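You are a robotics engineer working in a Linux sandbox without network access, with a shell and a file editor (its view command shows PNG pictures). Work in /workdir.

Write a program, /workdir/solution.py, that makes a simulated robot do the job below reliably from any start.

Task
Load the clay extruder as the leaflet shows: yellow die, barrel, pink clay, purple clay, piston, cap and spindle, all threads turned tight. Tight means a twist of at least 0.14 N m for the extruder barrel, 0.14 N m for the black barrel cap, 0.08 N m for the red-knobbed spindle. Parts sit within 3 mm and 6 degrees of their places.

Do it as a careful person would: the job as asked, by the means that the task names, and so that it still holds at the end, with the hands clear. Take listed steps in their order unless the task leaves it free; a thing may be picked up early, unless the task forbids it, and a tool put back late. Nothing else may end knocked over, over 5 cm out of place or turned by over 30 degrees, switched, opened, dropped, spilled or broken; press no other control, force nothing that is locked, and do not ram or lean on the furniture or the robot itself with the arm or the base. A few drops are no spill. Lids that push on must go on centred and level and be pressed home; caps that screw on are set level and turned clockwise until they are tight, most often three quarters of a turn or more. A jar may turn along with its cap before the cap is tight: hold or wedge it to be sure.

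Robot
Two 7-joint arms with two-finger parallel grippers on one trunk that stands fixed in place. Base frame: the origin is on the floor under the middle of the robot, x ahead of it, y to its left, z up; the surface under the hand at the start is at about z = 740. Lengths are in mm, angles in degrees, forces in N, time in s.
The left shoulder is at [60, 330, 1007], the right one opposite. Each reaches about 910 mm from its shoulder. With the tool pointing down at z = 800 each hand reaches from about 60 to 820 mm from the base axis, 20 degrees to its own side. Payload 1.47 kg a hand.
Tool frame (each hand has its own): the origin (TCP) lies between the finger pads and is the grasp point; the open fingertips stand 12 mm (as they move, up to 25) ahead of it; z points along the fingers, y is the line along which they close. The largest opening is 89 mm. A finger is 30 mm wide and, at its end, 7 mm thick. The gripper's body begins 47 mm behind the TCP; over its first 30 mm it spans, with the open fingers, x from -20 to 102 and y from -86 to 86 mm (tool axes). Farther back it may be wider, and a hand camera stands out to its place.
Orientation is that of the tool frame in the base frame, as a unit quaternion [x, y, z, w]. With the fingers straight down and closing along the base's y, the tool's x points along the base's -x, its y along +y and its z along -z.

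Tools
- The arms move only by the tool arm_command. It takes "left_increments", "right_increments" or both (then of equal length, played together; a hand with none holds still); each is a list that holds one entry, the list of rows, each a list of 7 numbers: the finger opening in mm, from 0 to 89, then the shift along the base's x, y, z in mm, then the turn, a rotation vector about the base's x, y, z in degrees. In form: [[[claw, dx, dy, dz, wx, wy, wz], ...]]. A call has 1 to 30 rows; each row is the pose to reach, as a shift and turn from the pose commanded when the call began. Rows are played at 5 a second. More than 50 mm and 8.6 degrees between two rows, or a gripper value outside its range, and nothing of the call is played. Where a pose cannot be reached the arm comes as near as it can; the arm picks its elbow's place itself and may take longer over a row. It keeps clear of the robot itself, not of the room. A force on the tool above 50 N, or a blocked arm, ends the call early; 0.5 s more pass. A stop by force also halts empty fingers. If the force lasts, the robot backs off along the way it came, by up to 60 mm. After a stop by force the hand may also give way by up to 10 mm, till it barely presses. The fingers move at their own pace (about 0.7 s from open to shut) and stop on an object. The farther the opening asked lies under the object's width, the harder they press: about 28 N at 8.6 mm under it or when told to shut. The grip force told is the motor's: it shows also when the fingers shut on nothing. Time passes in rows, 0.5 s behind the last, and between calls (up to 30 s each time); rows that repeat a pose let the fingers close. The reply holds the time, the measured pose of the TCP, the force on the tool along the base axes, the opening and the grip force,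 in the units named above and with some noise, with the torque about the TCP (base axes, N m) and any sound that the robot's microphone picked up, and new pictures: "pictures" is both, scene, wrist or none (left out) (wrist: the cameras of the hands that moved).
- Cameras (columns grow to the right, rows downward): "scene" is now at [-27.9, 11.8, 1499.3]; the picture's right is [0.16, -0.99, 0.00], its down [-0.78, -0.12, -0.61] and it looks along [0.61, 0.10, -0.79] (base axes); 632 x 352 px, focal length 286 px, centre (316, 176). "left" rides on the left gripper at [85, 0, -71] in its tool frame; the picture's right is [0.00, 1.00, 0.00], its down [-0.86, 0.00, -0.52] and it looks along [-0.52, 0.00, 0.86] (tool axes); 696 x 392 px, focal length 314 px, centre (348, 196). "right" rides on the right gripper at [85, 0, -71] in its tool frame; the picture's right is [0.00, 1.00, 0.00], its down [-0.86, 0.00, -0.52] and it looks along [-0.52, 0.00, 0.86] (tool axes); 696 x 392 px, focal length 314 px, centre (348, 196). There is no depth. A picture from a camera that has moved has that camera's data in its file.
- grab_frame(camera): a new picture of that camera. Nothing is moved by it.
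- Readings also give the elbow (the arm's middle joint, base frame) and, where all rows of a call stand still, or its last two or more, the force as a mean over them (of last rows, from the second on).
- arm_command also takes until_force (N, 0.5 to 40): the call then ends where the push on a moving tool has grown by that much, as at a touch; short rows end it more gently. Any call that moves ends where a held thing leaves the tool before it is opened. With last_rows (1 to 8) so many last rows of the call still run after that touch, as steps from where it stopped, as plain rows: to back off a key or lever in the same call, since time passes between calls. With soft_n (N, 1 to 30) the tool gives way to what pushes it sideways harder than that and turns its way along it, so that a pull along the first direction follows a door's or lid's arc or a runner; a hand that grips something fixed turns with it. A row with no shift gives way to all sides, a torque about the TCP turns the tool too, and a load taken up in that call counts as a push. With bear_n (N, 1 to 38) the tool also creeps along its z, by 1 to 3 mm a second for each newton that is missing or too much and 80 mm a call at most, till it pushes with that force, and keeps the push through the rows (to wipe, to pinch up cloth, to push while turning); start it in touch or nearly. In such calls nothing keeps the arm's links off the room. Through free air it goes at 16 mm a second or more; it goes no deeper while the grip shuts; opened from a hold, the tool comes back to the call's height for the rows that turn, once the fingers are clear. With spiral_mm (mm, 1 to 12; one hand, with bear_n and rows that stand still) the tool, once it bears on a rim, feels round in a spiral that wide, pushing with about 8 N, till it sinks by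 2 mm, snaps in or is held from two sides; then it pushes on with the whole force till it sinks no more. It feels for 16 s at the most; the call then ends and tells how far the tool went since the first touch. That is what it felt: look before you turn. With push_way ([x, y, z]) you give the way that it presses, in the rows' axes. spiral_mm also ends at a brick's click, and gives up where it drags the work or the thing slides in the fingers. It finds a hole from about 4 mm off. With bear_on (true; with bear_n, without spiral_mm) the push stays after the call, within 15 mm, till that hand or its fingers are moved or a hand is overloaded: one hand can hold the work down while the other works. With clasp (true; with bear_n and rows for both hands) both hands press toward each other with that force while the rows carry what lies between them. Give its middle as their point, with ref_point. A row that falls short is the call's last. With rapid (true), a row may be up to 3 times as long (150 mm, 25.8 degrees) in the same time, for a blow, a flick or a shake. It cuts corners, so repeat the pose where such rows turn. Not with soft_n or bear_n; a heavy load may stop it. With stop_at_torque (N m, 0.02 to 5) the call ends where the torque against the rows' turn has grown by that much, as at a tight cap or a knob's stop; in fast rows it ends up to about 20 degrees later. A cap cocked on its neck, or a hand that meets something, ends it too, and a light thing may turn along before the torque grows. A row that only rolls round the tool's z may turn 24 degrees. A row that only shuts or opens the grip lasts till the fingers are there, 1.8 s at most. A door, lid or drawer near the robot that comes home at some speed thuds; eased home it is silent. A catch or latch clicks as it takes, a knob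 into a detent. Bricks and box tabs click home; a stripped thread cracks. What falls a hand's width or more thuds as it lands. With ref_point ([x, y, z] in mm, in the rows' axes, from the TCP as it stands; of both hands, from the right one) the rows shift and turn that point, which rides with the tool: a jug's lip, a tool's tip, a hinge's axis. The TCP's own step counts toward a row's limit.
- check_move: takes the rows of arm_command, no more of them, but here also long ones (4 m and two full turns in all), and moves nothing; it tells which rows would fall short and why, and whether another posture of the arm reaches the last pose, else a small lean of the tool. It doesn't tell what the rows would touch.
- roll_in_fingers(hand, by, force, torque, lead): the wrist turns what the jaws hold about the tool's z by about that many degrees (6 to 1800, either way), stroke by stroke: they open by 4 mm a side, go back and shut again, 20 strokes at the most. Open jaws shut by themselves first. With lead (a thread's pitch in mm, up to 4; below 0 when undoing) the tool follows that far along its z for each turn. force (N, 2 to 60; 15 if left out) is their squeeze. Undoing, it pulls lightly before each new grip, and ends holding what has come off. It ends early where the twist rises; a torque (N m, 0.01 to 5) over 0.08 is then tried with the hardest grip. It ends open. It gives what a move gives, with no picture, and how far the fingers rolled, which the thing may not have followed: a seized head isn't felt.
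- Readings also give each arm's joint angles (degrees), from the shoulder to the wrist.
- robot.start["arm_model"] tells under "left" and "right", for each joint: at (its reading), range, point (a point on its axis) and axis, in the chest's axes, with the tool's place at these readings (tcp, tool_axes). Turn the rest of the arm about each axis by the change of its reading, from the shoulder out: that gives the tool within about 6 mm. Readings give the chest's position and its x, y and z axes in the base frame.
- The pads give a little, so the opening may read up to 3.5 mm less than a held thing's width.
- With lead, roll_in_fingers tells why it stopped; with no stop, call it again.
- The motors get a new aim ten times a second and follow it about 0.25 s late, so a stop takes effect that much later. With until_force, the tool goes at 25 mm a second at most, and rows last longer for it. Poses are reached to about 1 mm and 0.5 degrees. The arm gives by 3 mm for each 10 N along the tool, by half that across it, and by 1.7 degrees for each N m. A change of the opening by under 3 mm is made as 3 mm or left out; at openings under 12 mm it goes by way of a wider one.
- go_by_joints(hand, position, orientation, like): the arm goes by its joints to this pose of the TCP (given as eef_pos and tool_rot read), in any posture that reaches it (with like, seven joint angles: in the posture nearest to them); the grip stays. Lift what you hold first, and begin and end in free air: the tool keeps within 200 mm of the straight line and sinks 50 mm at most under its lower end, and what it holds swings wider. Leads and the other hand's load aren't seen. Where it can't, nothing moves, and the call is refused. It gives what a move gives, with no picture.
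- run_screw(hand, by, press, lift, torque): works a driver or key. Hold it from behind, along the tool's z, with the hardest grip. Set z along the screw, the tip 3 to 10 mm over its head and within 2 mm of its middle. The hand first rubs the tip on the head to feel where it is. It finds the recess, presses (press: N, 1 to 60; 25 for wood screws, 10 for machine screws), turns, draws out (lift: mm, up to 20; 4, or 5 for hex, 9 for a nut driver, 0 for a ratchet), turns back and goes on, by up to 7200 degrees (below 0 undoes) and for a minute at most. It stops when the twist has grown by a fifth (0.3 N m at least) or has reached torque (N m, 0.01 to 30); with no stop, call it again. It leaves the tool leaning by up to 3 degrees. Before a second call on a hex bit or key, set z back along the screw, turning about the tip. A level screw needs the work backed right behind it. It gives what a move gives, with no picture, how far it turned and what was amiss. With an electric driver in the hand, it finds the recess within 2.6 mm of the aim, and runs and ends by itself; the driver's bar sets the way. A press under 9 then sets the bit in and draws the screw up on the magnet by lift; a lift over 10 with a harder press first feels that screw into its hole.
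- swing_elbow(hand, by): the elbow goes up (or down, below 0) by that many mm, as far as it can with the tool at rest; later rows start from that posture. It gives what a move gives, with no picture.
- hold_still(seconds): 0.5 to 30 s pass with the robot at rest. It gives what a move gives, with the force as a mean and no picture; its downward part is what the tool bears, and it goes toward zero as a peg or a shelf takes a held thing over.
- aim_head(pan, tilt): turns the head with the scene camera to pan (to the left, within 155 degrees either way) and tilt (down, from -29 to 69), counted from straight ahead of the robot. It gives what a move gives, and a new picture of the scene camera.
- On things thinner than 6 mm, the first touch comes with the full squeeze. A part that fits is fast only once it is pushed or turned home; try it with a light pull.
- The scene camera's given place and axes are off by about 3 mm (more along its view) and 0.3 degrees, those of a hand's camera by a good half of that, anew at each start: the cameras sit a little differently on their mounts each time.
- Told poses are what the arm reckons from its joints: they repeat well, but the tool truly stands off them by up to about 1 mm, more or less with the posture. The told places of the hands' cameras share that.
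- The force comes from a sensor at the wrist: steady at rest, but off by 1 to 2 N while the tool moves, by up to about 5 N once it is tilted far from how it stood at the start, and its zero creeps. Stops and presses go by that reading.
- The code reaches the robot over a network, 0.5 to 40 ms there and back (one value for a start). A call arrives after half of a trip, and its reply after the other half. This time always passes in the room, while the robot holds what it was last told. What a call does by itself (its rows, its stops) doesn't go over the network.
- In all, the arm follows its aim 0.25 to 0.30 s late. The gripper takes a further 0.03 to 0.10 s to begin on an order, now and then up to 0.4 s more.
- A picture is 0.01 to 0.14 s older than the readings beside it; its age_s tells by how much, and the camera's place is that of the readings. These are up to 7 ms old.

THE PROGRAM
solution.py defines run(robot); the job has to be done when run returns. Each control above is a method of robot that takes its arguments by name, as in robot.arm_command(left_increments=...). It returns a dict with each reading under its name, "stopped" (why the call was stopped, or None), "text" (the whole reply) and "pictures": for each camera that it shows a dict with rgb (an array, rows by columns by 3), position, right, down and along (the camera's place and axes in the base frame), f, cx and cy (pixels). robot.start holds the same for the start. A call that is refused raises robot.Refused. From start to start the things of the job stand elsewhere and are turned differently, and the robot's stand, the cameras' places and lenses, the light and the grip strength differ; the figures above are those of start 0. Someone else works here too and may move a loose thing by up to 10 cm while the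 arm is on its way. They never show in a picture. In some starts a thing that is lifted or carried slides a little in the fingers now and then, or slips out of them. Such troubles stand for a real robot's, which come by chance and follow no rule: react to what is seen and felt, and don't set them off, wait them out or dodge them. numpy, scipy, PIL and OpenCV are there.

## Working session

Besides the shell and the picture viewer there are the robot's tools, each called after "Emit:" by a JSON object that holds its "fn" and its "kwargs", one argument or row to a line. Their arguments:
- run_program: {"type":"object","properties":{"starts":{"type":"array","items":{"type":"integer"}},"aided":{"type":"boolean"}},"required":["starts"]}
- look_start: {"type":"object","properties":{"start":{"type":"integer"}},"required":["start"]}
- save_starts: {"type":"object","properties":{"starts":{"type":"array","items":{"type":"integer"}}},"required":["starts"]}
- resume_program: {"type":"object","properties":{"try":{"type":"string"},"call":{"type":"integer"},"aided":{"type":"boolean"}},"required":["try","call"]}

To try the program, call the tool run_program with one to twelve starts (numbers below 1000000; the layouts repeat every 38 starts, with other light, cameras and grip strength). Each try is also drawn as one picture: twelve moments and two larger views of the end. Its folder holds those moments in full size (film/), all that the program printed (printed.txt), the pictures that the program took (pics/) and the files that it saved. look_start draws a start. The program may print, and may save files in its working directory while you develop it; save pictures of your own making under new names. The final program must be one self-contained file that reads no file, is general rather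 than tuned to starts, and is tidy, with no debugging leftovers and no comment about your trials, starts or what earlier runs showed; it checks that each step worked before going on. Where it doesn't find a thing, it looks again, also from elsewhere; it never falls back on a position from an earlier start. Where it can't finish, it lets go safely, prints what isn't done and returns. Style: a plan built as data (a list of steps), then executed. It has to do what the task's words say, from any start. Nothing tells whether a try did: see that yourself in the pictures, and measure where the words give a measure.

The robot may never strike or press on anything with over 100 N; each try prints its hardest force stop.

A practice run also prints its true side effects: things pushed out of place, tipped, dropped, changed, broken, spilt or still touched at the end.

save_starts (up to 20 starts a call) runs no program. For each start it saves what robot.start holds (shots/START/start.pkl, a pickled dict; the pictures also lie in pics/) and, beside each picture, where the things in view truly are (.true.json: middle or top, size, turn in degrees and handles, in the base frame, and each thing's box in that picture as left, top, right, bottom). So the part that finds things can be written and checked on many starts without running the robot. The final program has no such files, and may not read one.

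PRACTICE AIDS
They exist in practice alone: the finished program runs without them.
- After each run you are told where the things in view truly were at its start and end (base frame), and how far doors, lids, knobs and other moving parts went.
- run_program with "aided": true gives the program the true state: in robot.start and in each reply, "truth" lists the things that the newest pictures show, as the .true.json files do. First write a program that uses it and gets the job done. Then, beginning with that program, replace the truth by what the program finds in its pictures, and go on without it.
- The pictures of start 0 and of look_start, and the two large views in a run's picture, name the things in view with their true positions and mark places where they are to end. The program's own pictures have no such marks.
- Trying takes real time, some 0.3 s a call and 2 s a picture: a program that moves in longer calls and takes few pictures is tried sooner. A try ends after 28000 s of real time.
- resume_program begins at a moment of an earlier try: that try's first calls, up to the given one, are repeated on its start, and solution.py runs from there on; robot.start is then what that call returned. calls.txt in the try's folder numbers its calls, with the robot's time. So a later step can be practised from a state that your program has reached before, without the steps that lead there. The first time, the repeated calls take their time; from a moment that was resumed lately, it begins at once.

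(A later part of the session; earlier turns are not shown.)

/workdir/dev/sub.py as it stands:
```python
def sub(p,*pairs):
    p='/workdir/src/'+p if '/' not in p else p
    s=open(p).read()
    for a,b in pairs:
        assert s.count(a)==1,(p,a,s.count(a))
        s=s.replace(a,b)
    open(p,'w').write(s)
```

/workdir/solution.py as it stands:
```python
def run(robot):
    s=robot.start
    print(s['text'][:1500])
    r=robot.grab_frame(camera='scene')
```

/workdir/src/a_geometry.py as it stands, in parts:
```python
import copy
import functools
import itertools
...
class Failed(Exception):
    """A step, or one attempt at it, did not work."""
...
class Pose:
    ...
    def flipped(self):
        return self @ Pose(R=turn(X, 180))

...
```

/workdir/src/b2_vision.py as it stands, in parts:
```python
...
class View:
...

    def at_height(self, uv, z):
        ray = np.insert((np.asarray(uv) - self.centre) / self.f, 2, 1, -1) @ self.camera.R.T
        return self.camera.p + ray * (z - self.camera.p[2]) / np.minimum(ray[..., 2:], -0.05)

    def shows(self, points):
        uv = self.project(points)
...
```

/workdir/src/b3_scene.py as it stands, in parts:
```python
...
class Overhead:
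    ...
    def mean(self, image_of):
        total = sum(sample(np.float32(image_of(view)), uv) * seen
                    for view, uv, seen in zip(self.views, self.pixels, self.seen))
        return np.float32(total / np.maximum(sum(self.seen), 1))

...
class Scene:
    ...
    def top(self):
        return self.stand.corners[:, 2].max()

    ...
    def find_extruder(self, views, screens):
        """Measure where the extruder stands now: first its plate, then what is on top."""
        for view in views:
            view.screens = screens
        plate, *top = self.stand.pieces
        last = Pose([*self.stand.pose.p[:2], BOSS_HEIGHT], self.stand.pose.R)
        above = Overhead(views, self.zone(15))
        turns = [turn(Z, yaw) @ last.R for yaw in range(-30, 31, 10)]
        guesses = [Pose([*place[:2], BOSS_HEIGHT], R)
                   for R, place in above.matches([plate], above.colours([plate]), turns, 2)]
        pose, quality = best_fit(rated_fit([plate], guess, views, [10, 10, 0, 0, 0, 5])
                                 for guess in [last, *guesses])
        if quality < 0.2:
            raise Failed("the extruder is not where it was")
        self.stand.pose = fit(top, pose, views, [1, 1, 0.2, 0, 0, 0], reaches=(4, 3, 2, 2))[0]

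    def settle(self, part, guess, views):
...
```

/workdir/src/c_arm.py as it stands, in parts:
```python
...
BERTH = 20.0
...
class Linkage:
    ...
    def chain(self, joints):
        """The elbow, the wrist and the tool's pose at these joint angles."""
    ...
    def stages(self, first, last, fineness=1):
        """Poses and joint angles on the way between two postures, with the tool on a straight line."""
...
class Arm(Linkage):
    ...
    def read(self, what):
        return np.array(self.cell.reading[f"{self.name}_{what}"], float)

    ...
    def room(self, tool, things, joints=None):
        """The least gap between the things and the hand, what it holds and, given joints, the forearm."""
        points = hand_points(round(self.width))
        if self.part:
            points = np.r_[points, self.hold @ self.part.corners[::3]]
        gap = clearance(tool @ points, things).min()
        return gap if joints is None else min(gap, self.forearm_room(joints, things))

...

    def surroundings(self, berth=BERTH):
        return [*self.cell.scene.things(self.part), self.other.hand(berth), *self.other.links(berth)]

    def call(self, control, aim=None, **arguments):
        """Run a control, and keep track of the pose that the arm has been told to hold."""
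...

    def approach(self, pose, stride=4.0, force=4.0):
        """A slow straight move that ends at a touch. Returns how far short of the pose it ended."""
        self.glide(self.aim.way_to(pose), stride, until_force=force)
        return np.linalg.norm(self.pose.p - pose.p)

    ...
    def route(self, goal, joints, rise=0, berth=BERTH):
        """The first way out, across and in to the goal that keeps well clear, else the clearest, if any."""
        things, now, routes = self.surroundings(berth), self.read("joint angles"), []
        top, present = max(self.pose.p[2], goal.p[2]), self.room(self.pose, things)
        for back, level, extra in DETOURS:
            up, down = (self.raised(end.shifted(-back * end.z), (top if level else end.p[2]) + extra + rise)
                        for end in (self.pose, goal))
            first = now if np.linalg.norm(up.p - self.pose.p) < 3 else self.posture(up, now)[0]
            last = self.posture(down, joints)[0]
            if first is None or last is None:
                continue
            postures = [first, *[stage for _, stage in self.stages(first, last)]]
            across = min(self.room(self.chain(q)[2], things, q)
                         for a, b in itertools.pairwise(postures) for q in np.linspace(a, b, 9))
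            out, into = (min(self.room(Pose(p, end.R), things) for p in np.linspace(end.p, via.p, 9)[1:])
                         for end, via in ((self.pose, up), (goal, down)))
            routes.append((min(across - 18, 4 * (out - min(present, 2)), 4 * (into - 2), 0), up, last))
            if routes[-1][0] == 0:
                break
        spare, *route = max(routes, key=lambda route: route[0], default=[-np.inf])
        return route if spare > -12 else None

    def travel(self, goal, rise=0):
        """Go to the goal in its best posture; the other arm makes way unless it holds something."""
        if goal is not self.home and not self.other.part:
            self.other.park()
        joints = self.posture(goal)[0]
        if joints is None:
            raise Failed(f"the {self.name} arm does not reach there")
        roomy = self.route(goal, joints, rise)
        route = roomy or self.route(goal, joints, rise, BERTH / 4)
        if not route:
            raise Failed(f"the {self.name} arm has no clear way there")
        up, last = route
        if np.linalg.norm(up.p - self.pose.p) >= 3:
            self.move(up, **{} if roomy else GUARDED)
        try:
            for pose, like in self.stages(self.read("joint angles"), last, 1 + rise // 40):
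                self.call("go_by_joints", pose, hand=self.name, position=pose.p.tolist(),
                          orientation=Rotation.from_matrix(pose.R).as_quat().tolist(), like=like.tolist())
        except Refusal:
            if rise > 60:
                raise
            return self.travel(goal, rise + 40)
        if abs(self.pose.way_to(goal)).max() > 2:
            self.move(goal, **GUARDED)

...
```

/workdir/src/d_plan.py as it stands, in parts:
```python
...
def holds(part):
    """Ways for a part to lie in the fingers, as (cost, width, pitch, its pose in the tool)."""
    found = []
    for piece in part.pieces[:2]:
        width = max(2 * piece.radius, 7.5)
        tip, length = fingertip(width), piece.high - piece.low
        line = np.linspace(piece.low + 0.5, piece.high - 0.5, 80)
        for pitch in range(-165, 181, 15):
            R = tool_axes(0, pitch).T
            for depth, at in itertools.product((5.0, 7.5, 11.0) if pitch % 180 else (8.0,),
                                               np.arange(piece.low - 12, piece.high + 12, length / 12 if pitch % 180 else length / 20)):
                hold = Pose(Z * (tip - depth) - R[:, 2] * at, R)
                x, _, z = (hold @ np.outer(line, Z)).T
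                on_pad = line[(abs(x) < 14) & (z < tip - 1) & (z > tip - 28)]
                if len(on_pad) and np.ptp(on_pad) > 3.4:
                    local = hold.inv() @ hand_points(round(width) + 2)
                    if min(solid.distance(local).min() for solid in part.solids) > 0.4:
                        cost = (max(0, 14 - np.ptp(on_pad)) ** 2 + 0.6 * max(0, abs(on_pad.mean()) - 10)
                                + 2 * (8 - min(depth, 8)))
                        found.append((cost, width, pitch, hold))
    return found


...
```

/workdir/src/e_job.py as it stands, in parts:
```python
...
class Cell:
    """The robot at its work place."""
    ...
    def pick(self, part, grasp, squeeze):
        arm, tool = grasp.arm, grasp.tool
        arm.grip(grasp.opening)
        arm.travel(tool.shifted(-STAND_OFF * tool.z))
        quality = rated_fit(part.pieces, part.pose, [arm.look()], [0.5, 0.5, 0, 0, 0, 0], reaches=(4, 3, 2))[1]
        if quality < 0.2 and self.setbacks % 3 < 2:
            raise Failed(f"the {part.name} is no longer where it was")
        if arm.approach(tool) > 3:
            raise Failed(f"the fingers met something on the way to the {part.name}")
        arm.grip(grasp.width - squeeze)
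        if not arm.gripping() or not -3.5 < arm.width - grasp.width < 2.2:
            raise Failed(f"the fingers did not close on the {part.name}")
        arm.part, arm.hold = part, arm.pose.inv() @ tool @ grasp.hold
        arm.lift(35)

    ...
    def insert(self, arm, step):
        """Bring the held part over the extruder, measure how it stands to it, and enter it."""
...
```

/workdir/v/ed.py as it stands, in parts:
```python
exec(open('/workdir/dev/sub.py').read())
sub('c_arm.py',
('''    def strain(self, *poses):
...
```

Emit:
{"fn": "resume_program", "kwargs": {
  "try": "035_start180",
  "call": 89,
  "aided": true
}}

```text
start 180: the program ran to its end; ended at 193 s after 1 calls; force stops 0; side effects: barrel is still touched; picture: runs/038_start180/film.png
truly, at the start (base frame, mm): yellow hair die middle [734.0, 237.0, 754.0], turned 0.0 degrees; pink clay slug middle [461.0, 147.0, 749.0], turned -87.0 degrees; purple clay slug middle [468.0, -66.0, 751.0], turned -39.0 degrees; brass piston middle [532.0, 98.0, 757.0], turned 167.0 degrees; extruder barrel middle [777.0, 61.0, 768.0], turned -19.0 degrees; black barrel cap middle [522.0, 313.0, 758.0], turned 130.0 degrees; red-knobbed spindle middle [627.0, -265.0, 751.0], turned 59.0 degrees; extruder stand middle [631.0, 100.0, 783.0], turned -90.0 degrees; brown work board middle [645.0, 100.0, 759.0], turned -90.0 degrees; green rope die middle [690.0, 255.0, 754.0], turned -90.0 degrees; red ribbon die middle [745.0, 285.0, 754.0], turned -90.0 degrees
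truly, at the end (base frame, mm): yellow hair die middle [624.0, 100.0, 819.0], turned 118.0 degrees; pink clay slug middle [461.0, 147.0, 749.0], turned -87.0 degrees; purple clay slug middle [468.0, -66.0, 751.0], turned -39.0 degrees; brass piston middle [532.0, 98.0, 757.0], turned 167.0 degrees; extruder barrel middle [777.0, 60.0, 858.0], turned -18.0 degrees; black barrel cap middle [522.0, 313.0, 758.0], turned 130.0 degrees; red-knobbed spindle middle [627.0, -265.0, 751.0], turned 59.0 degrees; extruder stand middle [631.0, 100.0, 783.0], turned -90.0 degrees; brown work board middle [645.0, 100.0, 759.0], turned -90.0 degrees; extruder leaflet middle [928.0, 143.0, 873.0], turned -88.0 degrees; green rope die middle [690.0, 255.0, 754.0], turned -90.0 degrees; red ribbon die middle [745.0, 285.0, 754.0], turned -90.0 degrees
time: 192.9
left_eef_pos: [762.2, 83.6, 877.6]
left_tool_rot: [0.745, -0.613, 0.115, -0.237]
left_wrist_force: [-0.1, -0.4, -1.0]
left_torque: [0.08, -0.02, 0.03]
left_gripper_width: 41.4
left_grip_force: 28.5
left_joint angles: [26.3, 47.2, -2.9, 70.7, -29.6, 45.3, -36.1]
left_elbow: [286.0, 221.0, 1166.9]
right_eef_pos: [380.2, -419.9, 1029.8]
right_tool_rot: [1.0, 0.001, 0.001, -0.002]
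right_wrist_force: [0.0, -0.1, 0.1]
right_torque: [0.03, -0.01, -0.01]
right_gripper_width: 88.8
right_grip_force: 0.0
right_joint angles: [-15.3, -28.7, -0.5, 133.5, 0.0, 75.1, -15.8]
right_elbow: [-30.9, -306.0, 1289.1]
left joints allow a turn about the tool's z of: [150.0, -240.0]
chest position: [0.1, 0.1, 1007.1]
chest axes: [[1.0, 0.0, 0.0], [0.0, 1.0, 0.0], [0.0, 0.0, 1.0]]
head pan, tilt: [1.1, 49.7]
```

Emit:
{"fn": "resume_program", "kwargs": {
  "try": "035_start180",
  "call": 90,
  "aided": true
}}

```text
start 180: the program ran to its end; ended at 194 s after 1 calls; force stops 1, the hardest at 50 N; side effects: barrel is still touched; extruder stand is still touched; picture: runs/039_start180/film.png
truly, at the start (base frame, mm): yellow hair die middle [734.0, 237.0, 754.0], turned 0.0 degrees; pink clay slug middle [461.0, 147.0, 749.0], turned -87.0 degrees; purple clay slug middle [468.0, -66.0, 751.0], turned -39.0 degrees; brass piston middle [532.0, 98.0, 757.0], turned 167.0 degrees; extruder barrel middle [777.0, 61.0, 768.0], turned -19.0 degrees; black barrel cap middle [522.0, 313.0, 758.0], turned 130.0 degrees; red-knobbed spindle middle [627.0, -265.0, 751.0], turned 59.0 degrees; extruder stand middle [631.0, 100.0, 783.0], turned -90.0 degrees; brown work board middle [645.0, 100.0, 759.0], turned -90.0 degrees; green rope die middle [690.0, 255.0, 754.0], turned -90.0 degrees; red ribbon die middle [745.0, 285.0, 754.0], turned -90.0 degrees
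truly, at the end (base frame, mm): yellow hair die middle [617.0, 103.0, 819.0], turned 122.0 degrees; pink clay slug middle [461.0, 147.0, 749.0], turned -87.0 degrees; purple clay slug middle [468.0, -66.0, 751.0], turned -39.0 degrees; brass piston middle [532.0, 98.0, 757.0], turned 167.0 degrees; extruder barrel middle [702.0, 113.0, 774.0], turned 17.0 degrees; black barrel cap middle [522.0, 313.0, 758.0], turned 130.0 degrees; red-knobbed spindle middle [627.0, -265.0, 751.0], turned 59.0 degrees; extruder stand middle [624.0, 104.0, 783.0], turned -86.0 degrees; brown work board middle [645.0, 100.0, 759.0], turned -90.0 degrees; red ribbon die middle [745.0, 285.0, 754.0], turned -90.0 degrees; extruder leaflet middle [928.0, 143.0, 873.0], turned -88.0 degrees
time: 194.4
left_eef_pos: [696.6, 142.2, 789.1]
left_tool_rot: [0.759, -0.65, 0.041, 0.015]
left_wrist_force: [-0.4, -0.4, 0.2]
left_torque: [0.05, -0.01, 0.0]
left_gripper_width: 41.1
left_grip_force: 28.5
left_joint angles: [9.8, 47.2, 7.8, 79.1, -2.8, 50.6, -64.5]
left_elbow: [305.0, 280.0, 1167.9]
right_eef_pos: [380.3, -419.8, 1029.9]
right_tool_rot: [1.0, 0.001, 0.001, -0.002]
right_wrist_force: [-0.4, -0.2, 0.5]
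right_torque: [0.03, -0.07, -0.01]
right_gripper_width: 88.8
right_grip_force: 0.0
right_joint angles: [-15.3, -28.7, -0.5, 133.5, 0.0, 75.1, -15.8]
right_elbow: [-30.9, -306.0, 1289.1]
chest position: [0.1, 0.1, 1007.1]
chest axes: [[1.0, 0.0001, 0.0], [-0.0001, 1.0, 0.0], [0.0, 0.0, 1.0]]
head pan, tilt: [1.1, 49.7]
stops so far: 1, the hardest at 50 N
stopped (left hand): the force on the tool passed its limit at 50 N (the readings are from after the stop); the commanded pose is now the measured one
```

```bash
cd /workdir
for r in 188 206 182 187 183; do echo == $r; grep -B6 -A6 "FAILED in pick\|FAILED in travel\|slipped" runs/035_start$r/log.txt | grep -v "^\[.*\]       " | cut -c1-210; done; grep -c "enter False" runs/035*/log.txt; grep -h "watch\|enter " runs/035_start186/log.txt | grep -v "^\[.*\]       " | cut -c1-200
```

```text
== 188
[0 0s cpu0] ==== STEP 0 yellow die
[56 88s cpu17] survey {'yellow die': '0.64', 'barrel': '0.66', 'pink clay': '0.91', 'purple clay': '0.82', 'piston': '0.79', 'cap': '0.87', 'spindle': '0.76', 'green die': '0.82', 'red die': '0.77'} stand [625.
[66 123s cpu19] locate yellow die [726.1 118.8 754.9] t0.0 q0.76 true ([726.0, 119.0, 754.0], 0) lost []
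[66 123s cpu32] grasp True left c173 lean0 pit0 w24 o16 h[ 0.   0.  24.2]
[71 144s cpu32]    stand-off q0.89 [-0.4 -0.   0. ]
[73 149s cpu33] FAILED in pick the fingers did not close on the yellow die
[85 168s cpu35] locate yellow die [723.8  59.4 755.8] t2.0 q0.83 true ([724.0, 60.0, 754.0], 0) lost []
[85 168s cpu53] grasp True left c245 lean60 pit60 w24 o16 h[-15.    0.   22.6]
[91 196s cpu53]    stand-off q0.82 [-0.7 -0.2 -0. ]
[94 203s cpu53] picked yellow die w 22.8 28.3 hold [-14.8   0.2  22. ] [ 49.6  -0.1 -28.6]
[107 230s cpu55]    fits 0.93 0.89 0.87 0.82 0.80 0.78 0.78
[107 230s cpu55] watch [624.9 150.5 832.5] t0.1 true ([625.0, 151.0, 831.0], 2) hold [-15.1   0.2  22. ] [ 49.6  -0.1 -28.6] stand [624.6 151.4 817.1] ([631.0, 150.0, 783.0], 0)
== 206
[155 399s cpu49]    fits 0.50 0.50 0.24 0.11 0.22 0.27
[155 399s cpu49] inspect 0.9971693769459762 [624.7   0.4 848. ] t0.2 true ([625.0, 0.0, 847.0], 0) stand [624.7   0.2 817. ]
[155 399s cpu49] ==== STEP 2 pink clay
[166 425s cpu51] locate pink clay [ 512.3 -174.1  760.1] t0.0 q0.87 true ([513.0, -174.0, 760.0], 0) lost []
[166 425s cpu58] grasp True right c54 lean0 pit0 w19 o16 h[ 0.   0.  23.7]
[170 439s cpu58]    stand-off q0.97 [ 0.3  0.1 -0. ]
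[172 444s cpu58] FAILED in pick the fingers did not close on the pink clay
[183 459s cpu60] locate pink clay [ 546.4 -221.9  760. ] t0.0 q0.92 true ([547.0, -222.0, 760.0], 0) lost []
[183 459s cpu65] grasp True right c57 lean0 pit0 w19 o16 h[ 0.   0.  23.7]
[187 471s cpu65]    stand-off q0.96 [-0.  -0.6  0. ]
[190 478s cpu65] picked pink clay w 18.5 17.9 hold [-0.3  0.4 23.6] [ -0.   -0.3 -57.3]
[202 504s cpu67]    fits 0.93 0.89 0.47 0.87 0.85 0.88 0.86
[202 504s cpu67] watch [625.5  -0.  909.6] t0.1 true ([625.0, 0.0, 910.0], 0) hold [ 0.2 -0.4 24.1] [  0.   -0.2 -57.3] stand [625.1   0.9 817.2] ([631.0, 0.0, 783.0], 0)
== 182
[238 549s cpu66]    fits -0.00 0.02 -0.08 -0.10 -0.09 -0.10
[238 549s cpu66] inspect 0.0 [574.6  99.8 858.1] t0.0 true ([576.0, 100.0, 858.0], 0) stand [574.6  99.8 817.1]
[238 549s cpu66] ==== STEP 4 piston
[245 561s cpu68] locate piston [418.6  24.9 747.8] t0.0 q0.86 true ([419.0, 25.0, 748.0], 0) lost []
[245 561s cpu74] grasp True left c103 lean0 pit0 w19 o16 h[-0.  0. 25.]
[249 573s cpu74]    stand-off q0.00 [-0.  0.  0.]
[249 573s cpu74] FAILED in pick the piston is no longer where it was
[262 594s cpu76] locate piston [337.2  53.7 748.4] t0.0 q0.94 true ([338.0, 54.0, 748.0], 0) lost []
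[262 594s cpu81] grasp True left c98 lean0 pit0 w19 o16 h[-0.  0. 25.]
[267 607s cpu81]    stand-off q0.87 [0.2 0.3 0. ]
[270 614s cpu81] picked piston w 19.6 28.1 hold [-0.1 -0.1 24.6] [ -0.1  -0.2 -57.3]
[283 641s cpu83]    fits 0.93 0.89 0.33 0.85 0.88 0.89 0.89
[283 641s cpu83] watch [574.6  99.8 907. ] t0.1 true ([575.0, 100.0, 907.0], 0) hold [ 0.1  0.2 25. ] [ -0.4  -0.2 -57.3] stand [574.6  99.8 817.1] ([581.0, 100.0, 783.0], 0)
== 187
[198 491s cpu68]    fits -0.00 0.00 -0.10 -0.11 -0.09 -0.09
[198 491s cpu68] inspect 0.0 [575.    0.8 836.1] t0.0 true ([575.0, -1.0, 836.0], 0) stand [575.    0.8 817.1]
[198 491s cpu68] ==== STEP 3 purple clay
[205 503s cpu70] locate purple clay [ 455.9 -221.8  760.1] t0.0 q0.92 true ([455.0, -222.0, 760.0], 0) lost []
[205 503s cpu75] grasp True right c43 lean0 pit0 w19 o16 h[ 0.   0.  23.7]
[209 517s cpu76]    stand-off q0.00 [ 0.1  0.1 -0. ]
[209 517s cpu76] FAILED in pick the purple clay is no longer where it was
[221 536s cpu78] locate purple clay [ 544.9 -191.9  760.3] t0.0 q0.97 true ([544.0, -191.0, 760.0], 0) lost []
[221 536s cpu83] grasp True right c50 lean0 pit0 w19 o16 h[ 0.  -0.  23.7]
[225 547s cpu83]    stand-off q0.96 [ 0.2 -0.1 -0. ]
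[228 555s cpu83] picked purple clay w 18.5 16.2 hold [-0.5 -0.1 23.8] [  0.   -0.2 -57.3]
[242 585s cpu86]    fits 0.91 0.86 0.33 0.83 0.84 0.85 0.85
[242 585s cpu86] watch [574.1   0.5 909.8] t0.0 true ([574.0, 1.0, 910.0], 0) hold [-0.6  1.1 24.3] [ -0.   -0.2 -57.3] stand [574.4   0.1 817.2] ([581.0, 0.0, 783.0], 0)
== 183
[35 74s cpu13] locate yellow die [714.8  33.1 754.8] t0.0 q0.78 true ([715.0, 34.0, 754.0], 0) lost []
[35 74s cpu35] grasp True left c233 lean0 pit0 w24 o16 h[ 0.   0.  24.2]
[39 105s cpu35]    stand-off q0.94 [ 0.1  0.6 -0. ]
[42 113s cpu35] picked yellow die w 22.8 27.6 hold [-0.3  0.3 23.9] [ -0.1   0.1 -57.3]
[44 116s cpu36] FAILED in insert the yellow die slipped out of the fingers
[55 137s cpu37]    fits -0.00 -0.01 -0.11 -0.20 -0.17 -0.11
[55 137s cpu37] inspect None None true ([660.0, -4.0, 773.0], 94) stand [626.5 -50.5 817.1]
[81 178s cpu42] survey {'yellow die': '0.74', 'barrel': '0.74', 'pink clay': '0.85', 'purple clay': '0.81', 'piston': '0.00', 'cap': '0.85', 'spindle': '0.00', 'green die': '0.74', 'red die': '0.72'} stand [626
[89 201s cpu43] locate yellow die [660.9  -4.2 773.8] t85.7 q0.86 true ([660.0, -4.0, 773.0], 94) lost []
[89 201s cpu61] grasp True left c266 lean24 pit105 w24 o7 h[14.2 -0.  23.7]
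[97 237s cpu61]    stand-off q0.83 [-1.3 -0.4  0. ]
runs/035_start180/log.txt:7
runs/035_start181/log.txt:0
runs/035_start182/log.txt:0
runs/035_start183/log.txt:0
runs/035_start184/log.txt:0
runs/035_start186/log.txt:2
runs/035_start187/log.txt:0
runs/035_start188/log.txt:1
runs/035_start198/log.txt:0
runs/035_start206/log.txt:0
[57 132s cpu39] watch [575.9  48.8 833.2] t0.1 true ([576.0, 49.0, 833.0], 0) hold [ 0.5  0.3 23.9] [ -0.2   0.1 -57.3] stand [575.1  50.3 817. ] ([581.0, 50.0, 783.0], 0)
[60 136s cpu39] enter True [ 0.1  0.4 -0.2]
[100 208s cpu47] watch [574.6  49.5 877.2] t0.1 true ([575.0, 49.0, 876.0], 0) hold [-0.8  0.3 16.9] [-55.3  -0.  -15.1] stand [574.3  53.  817. ] ([581.0, 50.0, 783.0], 0)
[104 215s cpu47] enter False [-0.   0.4  6.5]
[115 237s cpu49] watch [574.2  52.7 873. ] t0.1 true ([574.0, 53.0, 872.0], 0) hold [-1.1  0.3 17.3] [-55.3  -0.  -15. ] stand [574.3  52.2 817. ] ([581.0, 50.0, 783.0], 0)
[119 244s cpu49] enter False [-0.  -0.4  7.1]
[130 266s cpu51] watch [573.6  52.5 872.1] t0.7 true ([573.0, 53.0, 871.0], 1) hold [-0.9  0.5 17.4] [-55.3   0.  -14.9] stand [574.7  52.  817. ] ([581.0, 50.0, 783.0], 0)
[135 275s cpu51] enter True [ 0.2 -1.5  1.1]
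[204 484s cpu69] watch [575.   46.7 910.6] t7.8 true ([575.0, 48.0, 910.0], 0) hold [-2.1 -0.1 23.1] [ -7.6   0.3 -56.8] stand [575.   49.1 817.2] ([581.0, 50.0, 783.0], 0)
[219 511s cpu71] watch [575.1  49.3 906.9] t14.0 true ([575.0, 50.0, 907.0], 8) hold [-1.9 -0.  23.6] [  6.2   0.3 -57. ] stand [574.6  48.3 817.1] ([581.0, 50.0, 783.0], 0)
[232 537s cpu73] watch [573.9  49.2 907.5] t5.8 true ([574.0, 49.0, 907.0], 6) hold [-1.2 -0.1 22.8] [  0.2   0.3 -57.3] stand [575.   48.6 817.1] ([581.0, 50.0, 783.0], 0)
[248 564s cpu76] watch [575.   47.9 906.1] t0.3 true ([575.0, 48.0, 906.0], 0) hold [-1.3  0.2 23.5] [  0.3  -0.1 -57.3] stand [575.1  49.4 817.2] ([581.0, 50.0, 783.0], 0)
[251 568s cpu76] enter True [ 0.2  0.1 -1.2]
[301 669s cpu87] watch [574.3  47.9 911.1] t179.8 true ([574.0, 48.0, 910.0], 0) hold [13.  -0.1 19.1] [57.3  0.1  0.2] stand [574.2  48.8 817.1] ([581.0, 50.0, 783.0], 0)
[304 673s cpu87] enter True [ 0.1  0.5 -1.5]
[351 779s cpu111] watch [576.3  47.5 906.3] t0.2 true ([576.0, 48.0, 907.0], 0) hold [ 0.5  1.1 26.4] [  0.1  -0.2 -57.3] stand [575.6  49.5 817. ] ([581.0, 50.0, 783.0], 0)
[360 793s cpu111] enter True [-0.6  0.  -0.1]
[438 940s cpu124] watch [574.8  49.1 908.6] t0.1 true ([575.0, 49.0, 908.0], 0) hold [ 0.5 -0.1 19.3] [ -0.1  -0.1 -57.3] stand [575.2  50.8 817.1] ([581.0, 50.0, 783.0], 0)
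[442 946s cpu124] enter True [-0.2 -0.7  0.4]
[512 1155s cpu134] watch [575.6  50.1 941. ] t1.1 true ([575.0, 50.0, 940.0], 3) hold [23.2  0.5 31.9] [-50.   -0.7 -28. ] stand [575.2  48.8 817.3] ([581.0, 50.0, 783.0], 0)
[526 1175s cpu134] enter True [-8.2 10.   1.1]
```

```bash
cd /workdir && cat > dev/g3.py <<'E'
import re,glob,numpy as np,collections
np.set_printoptions(precision=2,suppress=True)
N=r'\[\s*(-?[\d.]+),?\s+(-?[\d.]+),?\s+(-?[\d.]+)\s*\]'
R=collections.defaultdict(list)
for f in sorted(glob.glob('runs/03[45]_*/log.txt')):
    prev=None
    for l in open(f):
        if '==== STEP' in l: part=l.split('STEP')[1].strip(); first=True
        v=[np.array(m,float) for m in re.findall(N,l.split('] ',1)[1])] if '] ' in l else []
        if '] inspect' in l and v: prev=v[-1]
        if '] watch' in l and first and prev is not None and len(v)==6:
            first=False
            ep=(v[0]-v[1])[:2]; ts=v[5][:2]-[6,0]; now=v[4][:2]-ts; old=prev[:2]-ts
            if np.linalg.norm(now-old)<6: R[part].append([ep-now,ep-old,ep-(now+old)/2,now-old])
for k,r in R.items():
    r=np.array(r); n=np.linalg.norm(r,axis=2); print(k,len(r),'rms now/old/mean/diff',np.sqrt((n**2).mean(0)),'max',n.max(0))
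E
python dev/g3.py
```

```text
1 barrel 21 rms now/old/mean/diff [1.3  1.06 0.99 1.31] max [3.45 2.06 2.4  3.26]
2 pink clay 22 rms now/old/mean/diff [0.7  1.4  0.89 1.31] max [1.66 2.56 1.93 2.77]
3 purple clay 22 rms now/old/mean/diff [0.92 1.09 0.79 1.25] max [2.14 2.78 1.45 2.66]
4 piston 22 rms now/old/mean/diff [0.96 1.17 0.92 1.08] max [2.15 2.97 2.19 2.44]
5 cap 22 rms now/old/mean/diff [1.   1.14 0.93 1.07] max [1.97 3.26 2.58 2.24]
6 spindle 21 rms now/old/mean/diff [1.11 1.57 1.19 1.33] max [2.57 4.12 3.27 2.75]
0 yellow die 2 rms now/old/mean/diff [1.04 0.95 0.9  0.84] max [1.46 1.04 1.12 0.85]
```

```bash
cd /workdir && grep -h "go_by_joints" runs/03[2-5]_*/log.txt | cut -c1-150 | sed 's/^\[[^]]*\]//' | sort | uniq -c | sort -rn | head; cat dev/sub.py; rm -rf old/src_035; cp -r src old/src_035; python - <<'E'
exec(open('/workdir/dev/sub.py').read())
sub('c_arm.py',
('''    def surroundings(self, berth=BERTH):''','''    def room_along(self, joints, stages, things):
        """The least such gap on the way from these joint angles through the stages."""
        postures = [joints, *[stage for _, stage in stages]]
        return min(self.room(self.chain(q)[2], things, q)
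                   for a, b in itertools.pairwise(postures) for q in np.linspace(a, b, 9))

    def surroundings(self, berth=BERTH):'''),
('''            postures = [first, *[stage for _, stage in self.stages(first, last)]]
            across = min(self.room(self.chain(q)[2], things, q)
                         for a, b in itertools.pairwise(postures) for q in np.linspace(a, b, 9))
''','''            stages = list(self.stages(first, last, 1 + rise // 40))
            across = self.room_along(first, stages, things)
'''),
('''4 * (into - 2), 0), up, last))''','''4 * (into - 2), 0), up, stages))'''),
('''        up, last = route
''','''        up, planned = route
'''),
('''        try:
            for pose, like in self.stages(self.read("joint angles"), last, 1 + rise // 40):
                self.call("go_by_joints", pose, hand=self.name, position=pose.p.tolist(),
                          orientation=Rotation.from_matrix(pose.R).as_quat().tolist(), like=like.tolist())
        except Refusal:''','''        now, things = self.read("joint angles"), self.surroundings()
        renewed = list(self.stages(now, planned[-1][1], 1 + rise // 40))
        try:
            for pose, like in max(renewed, planned, key=lambda stages: self.room_along(now, stages, things)):
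                self.take_posture(pose, like)
        except Refusal:'''),
('''    def approach(self, pose, stride=4.0, force=4.0):''','''    def take_posture(self, pose, joints):
        """A move by the joints through free air, which has to arrive."""
        reply = self.call("go_by_joints", pose, hand=self.name, position=pose.p.tolist(),
                          orientation=Rotation.from_matrix(pose.R).as_quat().tolist(), like=joints.tolist())
        if reply["stopped"]:
            raise Failed(f"the {self.name} arm did not arrive ({reply['stopped']})")

    def approach(self, pose, stride=4.0, force=4.0):'''))
sub('b3_scene.py',
('''        """Measure where the extruder stands now: first its plate, then what is on top."""''',
 '''        """Measure where the extruder stands now: by its plate, and finely by its top, the more the taller that is."""'''),
('''        self.stand.pose = fit(top, pose, views, [1, 1, 0.2, 0, 0, 0], reaches=(4, 3, 2, 2))[0]
''','''        fine = fit(top, pose, views, [1, 1, 0.2, 0, 0, 0], reaches=(4, 3, 2, 2))[0]
        self.stand.pose = fine if np.linalg.norm(fine.p - pose.p) < 1.5 + self.top / 40 else pose
'''))
E
awk 'length>120 {print FILENAME": "FNR": "length}' src/*.py
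```

```text
      3        stop travel go_by_joints stopped (left hand): the held thing left the tool; the commanded pose is now the measured 
      1  REFUSED go_by_joints was refused: it found no way there; nothing moved {'hand': 'right', 'position': [563.6238500641214, 89.3036820
      1  REFUSED go_by_joints was refused: it found no way there; nothing moved {'hand': 'left', 'position': [539.3334394246808, 85.8792591571
      1  REFUSED go_by_joints was refused: it found no way there; nothing moved {'hand': 'left', 'position': [454.8806632077616, 238.028034116
      1        stop travel go_by_joints stopped (right hand): the held thing left the tool; the commanded pose is now the measured
      1        stop travel go_by_joints stopped (left hand): the force on the tool passed its limit at 50 N (the readings are from
def sub(p,*pairs):
    p='/workdir/src/'+p if '/' not in p else p
    s=open(p).read()
    for a,b in pairs:
        assert s.count(a)==1,(p,a,s.count(a))
        s=s.replace(a,b)
    open(p,'w').write(s)
src/d_plan.py: 35: 136
```

```bash
cd /workdir && python - <<'E'
exec(open('/workdir/dev/sub.py').read())
sub('d_plan.py',
('''            for depth, at in itertools.product((5.0, 7.5, 11.0) if pitch % 180 else (8.0,),
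                                               np.arange(piece.low - 12, piece.high + 12, length / 12 if pitch % 180 else length / 20)):
''','''            depths, spacing = ((5.0, 7.5, 11.0), length / 12) if pitch % 180 else ((8.0,), length / 20)
            for depth, at in itertools.product(depths, np.arange(piece.low - 12, piece.high + 12, spacing)):
'''))
sub('a_geometry.py',('''import copy
''','''"""Load the clay extruder: die, barrel, both clays, piston, cap and spindle, with all threads turned tight.

Things are found by fitting their outlines to the hand cameras' pictures. One hand fetches a part and holds it
over the extruder, the other measures both from the side, and the part is entered by feel. PLAN lists the steps;
each is checked by a look, and threads by their twist, before the next begins.

Lengths are in mm, angles in degrees, forces in N and twists in N m.
"""
import copy
'''))
E
awk 'length>120 {print FILENAME": "FNR": "length}' src/*.py; python -m pyflakes src/a_geometry.py 2>&1 | head -2; grep STEP runs/035_start181/log.txt
cat > dev/x2.py <<'E'
RESUME='/workdir/runs/035_start181/state_5.pkl'; LAST='cap'
_i2=Cell.__init__
def _i3(c,robot):
    _i2(c,robot); p=c.scene.parts['cap']; p.pose=p.pose.flipped()
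Cell.__init__=_i3
E
./mkd dev/x2.py; timeout 500 python dev/k1.py 28 10
```

```text
python3.13: No module named pyflakes
[0 0s cpu0] ==== STEP 0 yellow die
[75 171s cpu33] ==== STEP 1 barrel
[148 389s cpu43] ==== STEP 2 pink clay
[195 480s cpu57] ==== STEP 3 purple clay
[247 606s cpu72] ==== STEP 4 piston
[334 803s cpu108] ==== STEP 5 cap
[405 1013s cpu120] ==== STEP 6 spindle
1697 solution.py
== 28
   yellow die [l c169 lean0 pit0 w24 o16 h[ 0. 24.]] gap 60 15s
   barrel [l c147 lean16 pit90 w29 o16 h[15. 20.]] gap 49 7s
   pink clay [l c104 lean0 pit90 w19 o16 h[14. 20.]] jump61 gap 60 8s
   purple clay [l c56 lean0 pit0 w19 o16 h[ 0. 24.]] gap 31 8s
   piston [l c112 lean0 pit0 w19 o16 h[ 0. 25.]] gap 43 23s
   cap [l c40 lean0 pit0 w38 o16 h[ 0. 20.]] gap 32 9s
   spindle jump79 [r c79 lean16 pit60 w34 o16 h[29. 34.]] jump63 gap 58 6s
== 10
   yellow die [l c194 lean0 pit0 w24 o16 h[ 0. 24.]] gap 25 18s
   barrel [r c80 lean21 pit75 w29 o16 h[ 0. 17.]] jump65 gap 60 7s
   pink clay [r c49 lean0 pit0 w19 o16 h[ 0. 24.]] jump87 gap 29 14s
   purple clay [l c45 lean0 pit0 w19 o16 h[ 0. 24.]] gap 53 18s
   piston [l c105 lean0 pit0 w19 o16 h[ 0. 25.]] gap 28 25s
   cap [l c48 lean13 pit30 w38 o16 h[ 3. 19.]] jump87 jump87 gap 57 7s
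   spindle [r c88 lean2 pit75 w8 o16 h[ 5. 19.]] gap 60 6s
```

Emit:
{"fn": "resume_program", "kwargs": {
  "try": "035_start181",
  "call": 334,
  "aided": true
}}

```text
start 181: the program ran to its end; ended at 1327 s after 244 calls; force stops 0; side effects: none; picture: runs/040_start181/film.png
truly, at the start (base frame, mm): yellow hair die middle [741.0, 176.0, 754.0], turned -179.0 degrees; pink clay slug middle [470.0, 158.0, 760.0], turned 51.0 degrees; purple clay slug middle [449.0, -98.0, 760.0], turned 28.0 degrees; brass piston middle [453.0, -145.0, 757.0], turned -2.0 degrees; extruder barrel middle [648.0, -69.0, 768.0], turned -99.0 degrees; black barrel cap middle [541.0, 263.0, 758.0], turned -141.0 degrees; red-knobbed spindle middle [683.0, -237.0, 751.0], turned -60.0 degrees; extruder stand middle [581.0, 100.0, 783.0], turned -90.0 degrees; brown work board middle [595.0, 100.0, 759.0], turned -90.0 degrees; green rope die middle [640.0, 255.0, 754.0], turned -90.0 degrees; red ribbon die middle [695.0, 285.0, 754.0], turned -90.0 degrees
truly, at the end (base frame, mm): extruder barrel middle [575.0, 100.0, 847.0], turned -143.0 degrees; black barrel cap middle [575.0, 100.0, 888.0], turned -58.0 degrees; red-knobbed spindle middle [683.0, -237.0, 751.0], turned -60.0 degrees; green rope die middle [640.0, 255.0, 754.0], turned -90.0 degrees; clay doughnut middle [540.0, 680.0, 749.0], turned 90.0 degrees; red ribbon die middle [695.0, 285.0, 754.0], turned -90.0 degrees
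Setback: the cap does not go in this way round.
Giving up: dev stop. Not done: cap, spindle.
```

```bash
cd /workdir; grep -v "^\[.*\]       \|fits" runs/040_start181/log.txt | cut -c1-190
```

```text
[334 803s cpu1] ==== STEP 5 cap
[341 816s cpu2] locate cap [541.  263.3 758.9] t180.0 q0.91 true ([541.0, 263.0, 758.0], 0) lost []
[341 816s cpu3] grasp NONE True
[341 816s cpu23] grasp False left c500 lean60 pit120 w38 o16 h[-9.  -0.  21.8]
[341 816s cpu23] grasp NONE True
[347 849s cpu24]    stand-off q0.93 [ 0.1  0.7 -0. ]
[350 856s cpu24] picked cap w 37.1 28.0 hold [-9.4 -0.6 21.7] [-49.7  -0.2  28.5]
[364 882s cpu26] locate cap [544.1 259.2 768.6] t90.0 q0.93 true ([544.0, 259.0, 768.0], 90) lost []
[364 882s cpu29] grasp True left c67 lean0 pit90 w38 o16 h[ 5.4  0.  16.5]
[369 895s cpu30]    stand-off q0.85 [0.4 0.  0. ]
[372 903s cpu30] picked cap w 37.1 27.7 hold [ 5.3 -0.1 16.4] [-57.3   0.2  -0.1]
[386 929s cpu32] watch [575.6  99.9 908.3] t0.2 true ([576.0, 100.0, 908.0], 180) hold [ 5.3 -0.1 16.6] [-57.3   0.2  -0. ] stand [573.8 101.4 817. ] ([581.0, 100.0, 783.0], 0)
[390 935s cpu32] enter False [ 0.5 -0.1  5.5]
[401 952s cpu34] watch [573.5 101.9 903.2] t0.2 true ([574.0, 102.0, 903.0], 180) hold [ 6.   0.  17.1] [-57.3   0.2   0. ] stand [574.2 101.1 817. ] ([581.0, 100.0, 783.0], 0)
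[405 958s cpu34] enter False [-1.   0.3  4.6]
[416 976s cpu36] watch [571.9 102.6 903.6] t0.5 true ([572.0, 102.0, 904.0], 180) hold [ 5.8  0.1 17. ] [-57.3   0.3   0.1] stand [574.3 101.4 817. ] ([581.0, 100.0, 783.0], 0)
[420 982s cpu36] enter False [-0.8  0.5  4.8]
[431 999s cpu37] watch [573.  101.3 903.3] t0.3 true ([573.0, 101.0, 904.0], 180) hold [ 5.9  0.  17.4] [-57.3   0.2   0.2] stand [574.3 100.9 817. ] ([581.0, 100.0, 783.0], 0)
[435 1005s cpu37] enter False [-0.7  0.4  4.6]
[446 1023s cpu39] watch [572.8 102.3 903.3] t0.4 true ([573.0, 102.0, 904.0], 180) hold [ 5.9  0.2 16.9] [-57.3   0.2   0.2] stand [574.3 101.1 817. ] ([581.0, 100.0, 783.0], 0)
[450 1029s cpu39] enter False [-0.6  0.2  4.8]
[461 1048s cpu41] watch [572.4 101.4 903.8] t0.3 true ([573.0, 101.0, 904.0], 180) hold [ 5.7  0.  16.8] [-57.3   0.3   0.4] stand [574.2 101.  817. ] ([581.0, 100.0, 783.0], 0)
[465 1054s cpu41] enter False [-0.6  0.6  4.8]
[476 1071s cpu43] watch [574.2 101.7 903.3] t0.5 true ([574.0, 101.0, 904.0], 179) hold [ 5.9  0.8 16.9] [-57.3   0.3   0.6] stand [574.3 101.4 817. ] ([581.0, 100.0, 783.0], 0)
[480 1077s cpu43] enter False [-0.5  0.1  4.7]
[490 1092s cpu45] watch [573.  102.2 904.6] t6.3 true ([573.0, 102.0, 904.0], 179) hold [ 5.4  0.  16.8] [-56.9   0.2   6.7] stand [574.2 101.6 817. ] ([581.0, 100.0, 783.0], 0)
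[503 1118s cpu45] FAILED in insert the cap does not go in this way round
[509 1129s cpu47] locate cap [544.2 256.4 768.6] t90.0 q0.88 true ([544.0, 257.0, 768.0], 90) lost []
[509 1129s cpu53] grasp True left c76 lean15 pit75 w38 o16 h[-6.8 -0.  18.4]
[513 1142s cpu53]    stand-off q0.91 [ 0.1  0.1 -0. ]
[516 1149s cpu53] picked cap w 37.6 28.0 hold [-6.4 -0.3 18.3] [ 55.3  -0.3 -15. ]
[518 1152s cpu53] REFUSED go_by_joints was refused: it found no way there; nothing moved {'hand': 'left', 'position': [550.7808434077891, 155.56030277024706, 949.4893701868558], 'orientation
[531 1177s cpu55] watch [574.2 101.1 909.2] t0.2 true ([575.0, 101.0, 908.0], 0) hold [-5.9  0.4 18.2] [ 55.3  -0.2 -14.9] stand [575.  101.  817.1] ([581.0, 100.0, 783.0], 0)
[535 1183s cpu55] enter True [-0.3 -1.1  1.7]
[549 1205s cpu57] inspect 6.284954660637254 [574.7  99.8 894.4] t0.7 true ([575.0, 100.0, 894.0], 0) stand [574.9  99.8 817.1]
[558 1285s cpu57]    roll ['fingers rolled: 900.0', 'strokes: 7']
[559 1297s cpu57]    roll ['fingers rolled: 1.0', 'strokes: 2', 'stopped: the twist at the wrist rose to the torque asked for']
[562 1302s cpu57] tighten True
[573 1321s cpu58] inspect 0.6678188115494095 [574.6  99.7 888.8] t0.4 true ([575.0, 100.0, 888.0], 0) stand [575.   99.9 817.1]
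```

```bash
cd /workdir && python - <<'E'
exec(open('/workdir/dev/sub.py').read())
sub('e_job.py',('''        if quality < 0.2 and self.setbacks % 3 < 2:
''','''        if quality < 0.2 and self.setbacks % 3 < 2:  # the view may just be poor: every third attempt goes by touch
'''))
E
./mk && python - <<'E'
import ast,re,collections
src=open('/workdir/solution.py').read(); t=ast.parse(src)
words=collections.Counter(re.findall(r'[A-Za-z_]\w*',src))
names=set()
for n in ast.walk(t):
    if isinstance(n,(ast.FunctionDef,ast.ClassDef)): names.add(n.name)
    if isinstance(n,ast.Name) and isinstance(n.ctx,ast.Store): names.add(n.id)
    if isinstance(n,ast.Attribute) and isinstance(n.ctx,ast.Store): names.add(n.attr)
    if isinstance(n,ast.alias): names.add(n.asname or n.name)
    if isinstance(n,ast.arg): names.add(n.arg)
print('used once:',sorted(n for n in names if words[n]<2))
print('longest',max(map(len,src.split('\n'))))
print([l.strip() for l in src.split('\n') if re.search(r'open\(|truth|pickle|start \d|trial|debug',l)])
E
grep -n "#" solution.py | cut -c1-150; cp solution.py old/solution_041.py
```

```text
1583 solution.py
used once: ['__matmul__', 'at_height']
longest 119
[]
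31:# ------------------------------------------------------------------ geometry
114:# -------------------------------------------------------------------- shapes
241:# -------------------------------------------------------------------- vision
243:# Log red/green and log blue/green of each material, counted from those of the work top.
450:# --------------------------------------------------------------------- scene
711:# ---------------------------------------------------------------------- arms
726:# Ways to leave a pose and to come to one: how far back along the tool, whether up to the height
727:# of the higher end, and how much higher.
1098:# ------------------------------------------------------------ choosing grasps
1107:    swing: float = 0.0      # how far the tool must be able to turn clockwise there
1251:# ------------------------------------------------------------------- the plan
1256:    entry: float            # where it is let go
1257:    seat: float             # where it ends
1258:    finish: str = ""        # the method of Cell that takes it from the one to the other
1259:    squeeze: float = OPEN   # how far under the part's width the fingers are told to close
1260:    push: float = 0.0       # the most force to enter it with, if it is a push fit
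1261:    swing: float = 0.0      # the turn that starts its thread before it is let go
1262:    lead: float = 0.0       # the pitch of its thread
1263:    twist: float = 0.0      # what counts as tight
1277:# The rounds of a survey: how far round the board it searches, the poorest fit that is worth a closer look,
1278:# and where each hand looks, as x and y to its own side.
1286:# ------------------------------------------------------------------- the work
1312:    # Looking
1386:    # Fetching
1417:        if quality < 0.2 and self.setbacks % 3 < 2:  # the view may just be poor: every third attempt goes by touch
1441:    # Putting in
1489:    # Finishing
1532:    # Running the plan
```

```bash
cd /workdir && python - <<'E'
exec(open('/workdir/dev/sub.py').read())
sub('b2_vision.py',('''    def at_height(self, uv, z):
        ray = np.insert((np.asarray(uv) - self.centre) / self.f, 2, 1, -1) @ self.camera.R.T
        return self.camera.p + ray * (z - self.camera.p[2]) / np.minimum(ray[..., 2:], -0.05)

''',''))
E
./mk && cp solution.py old/solution_041.py
```

```text
1579 solution.py
```

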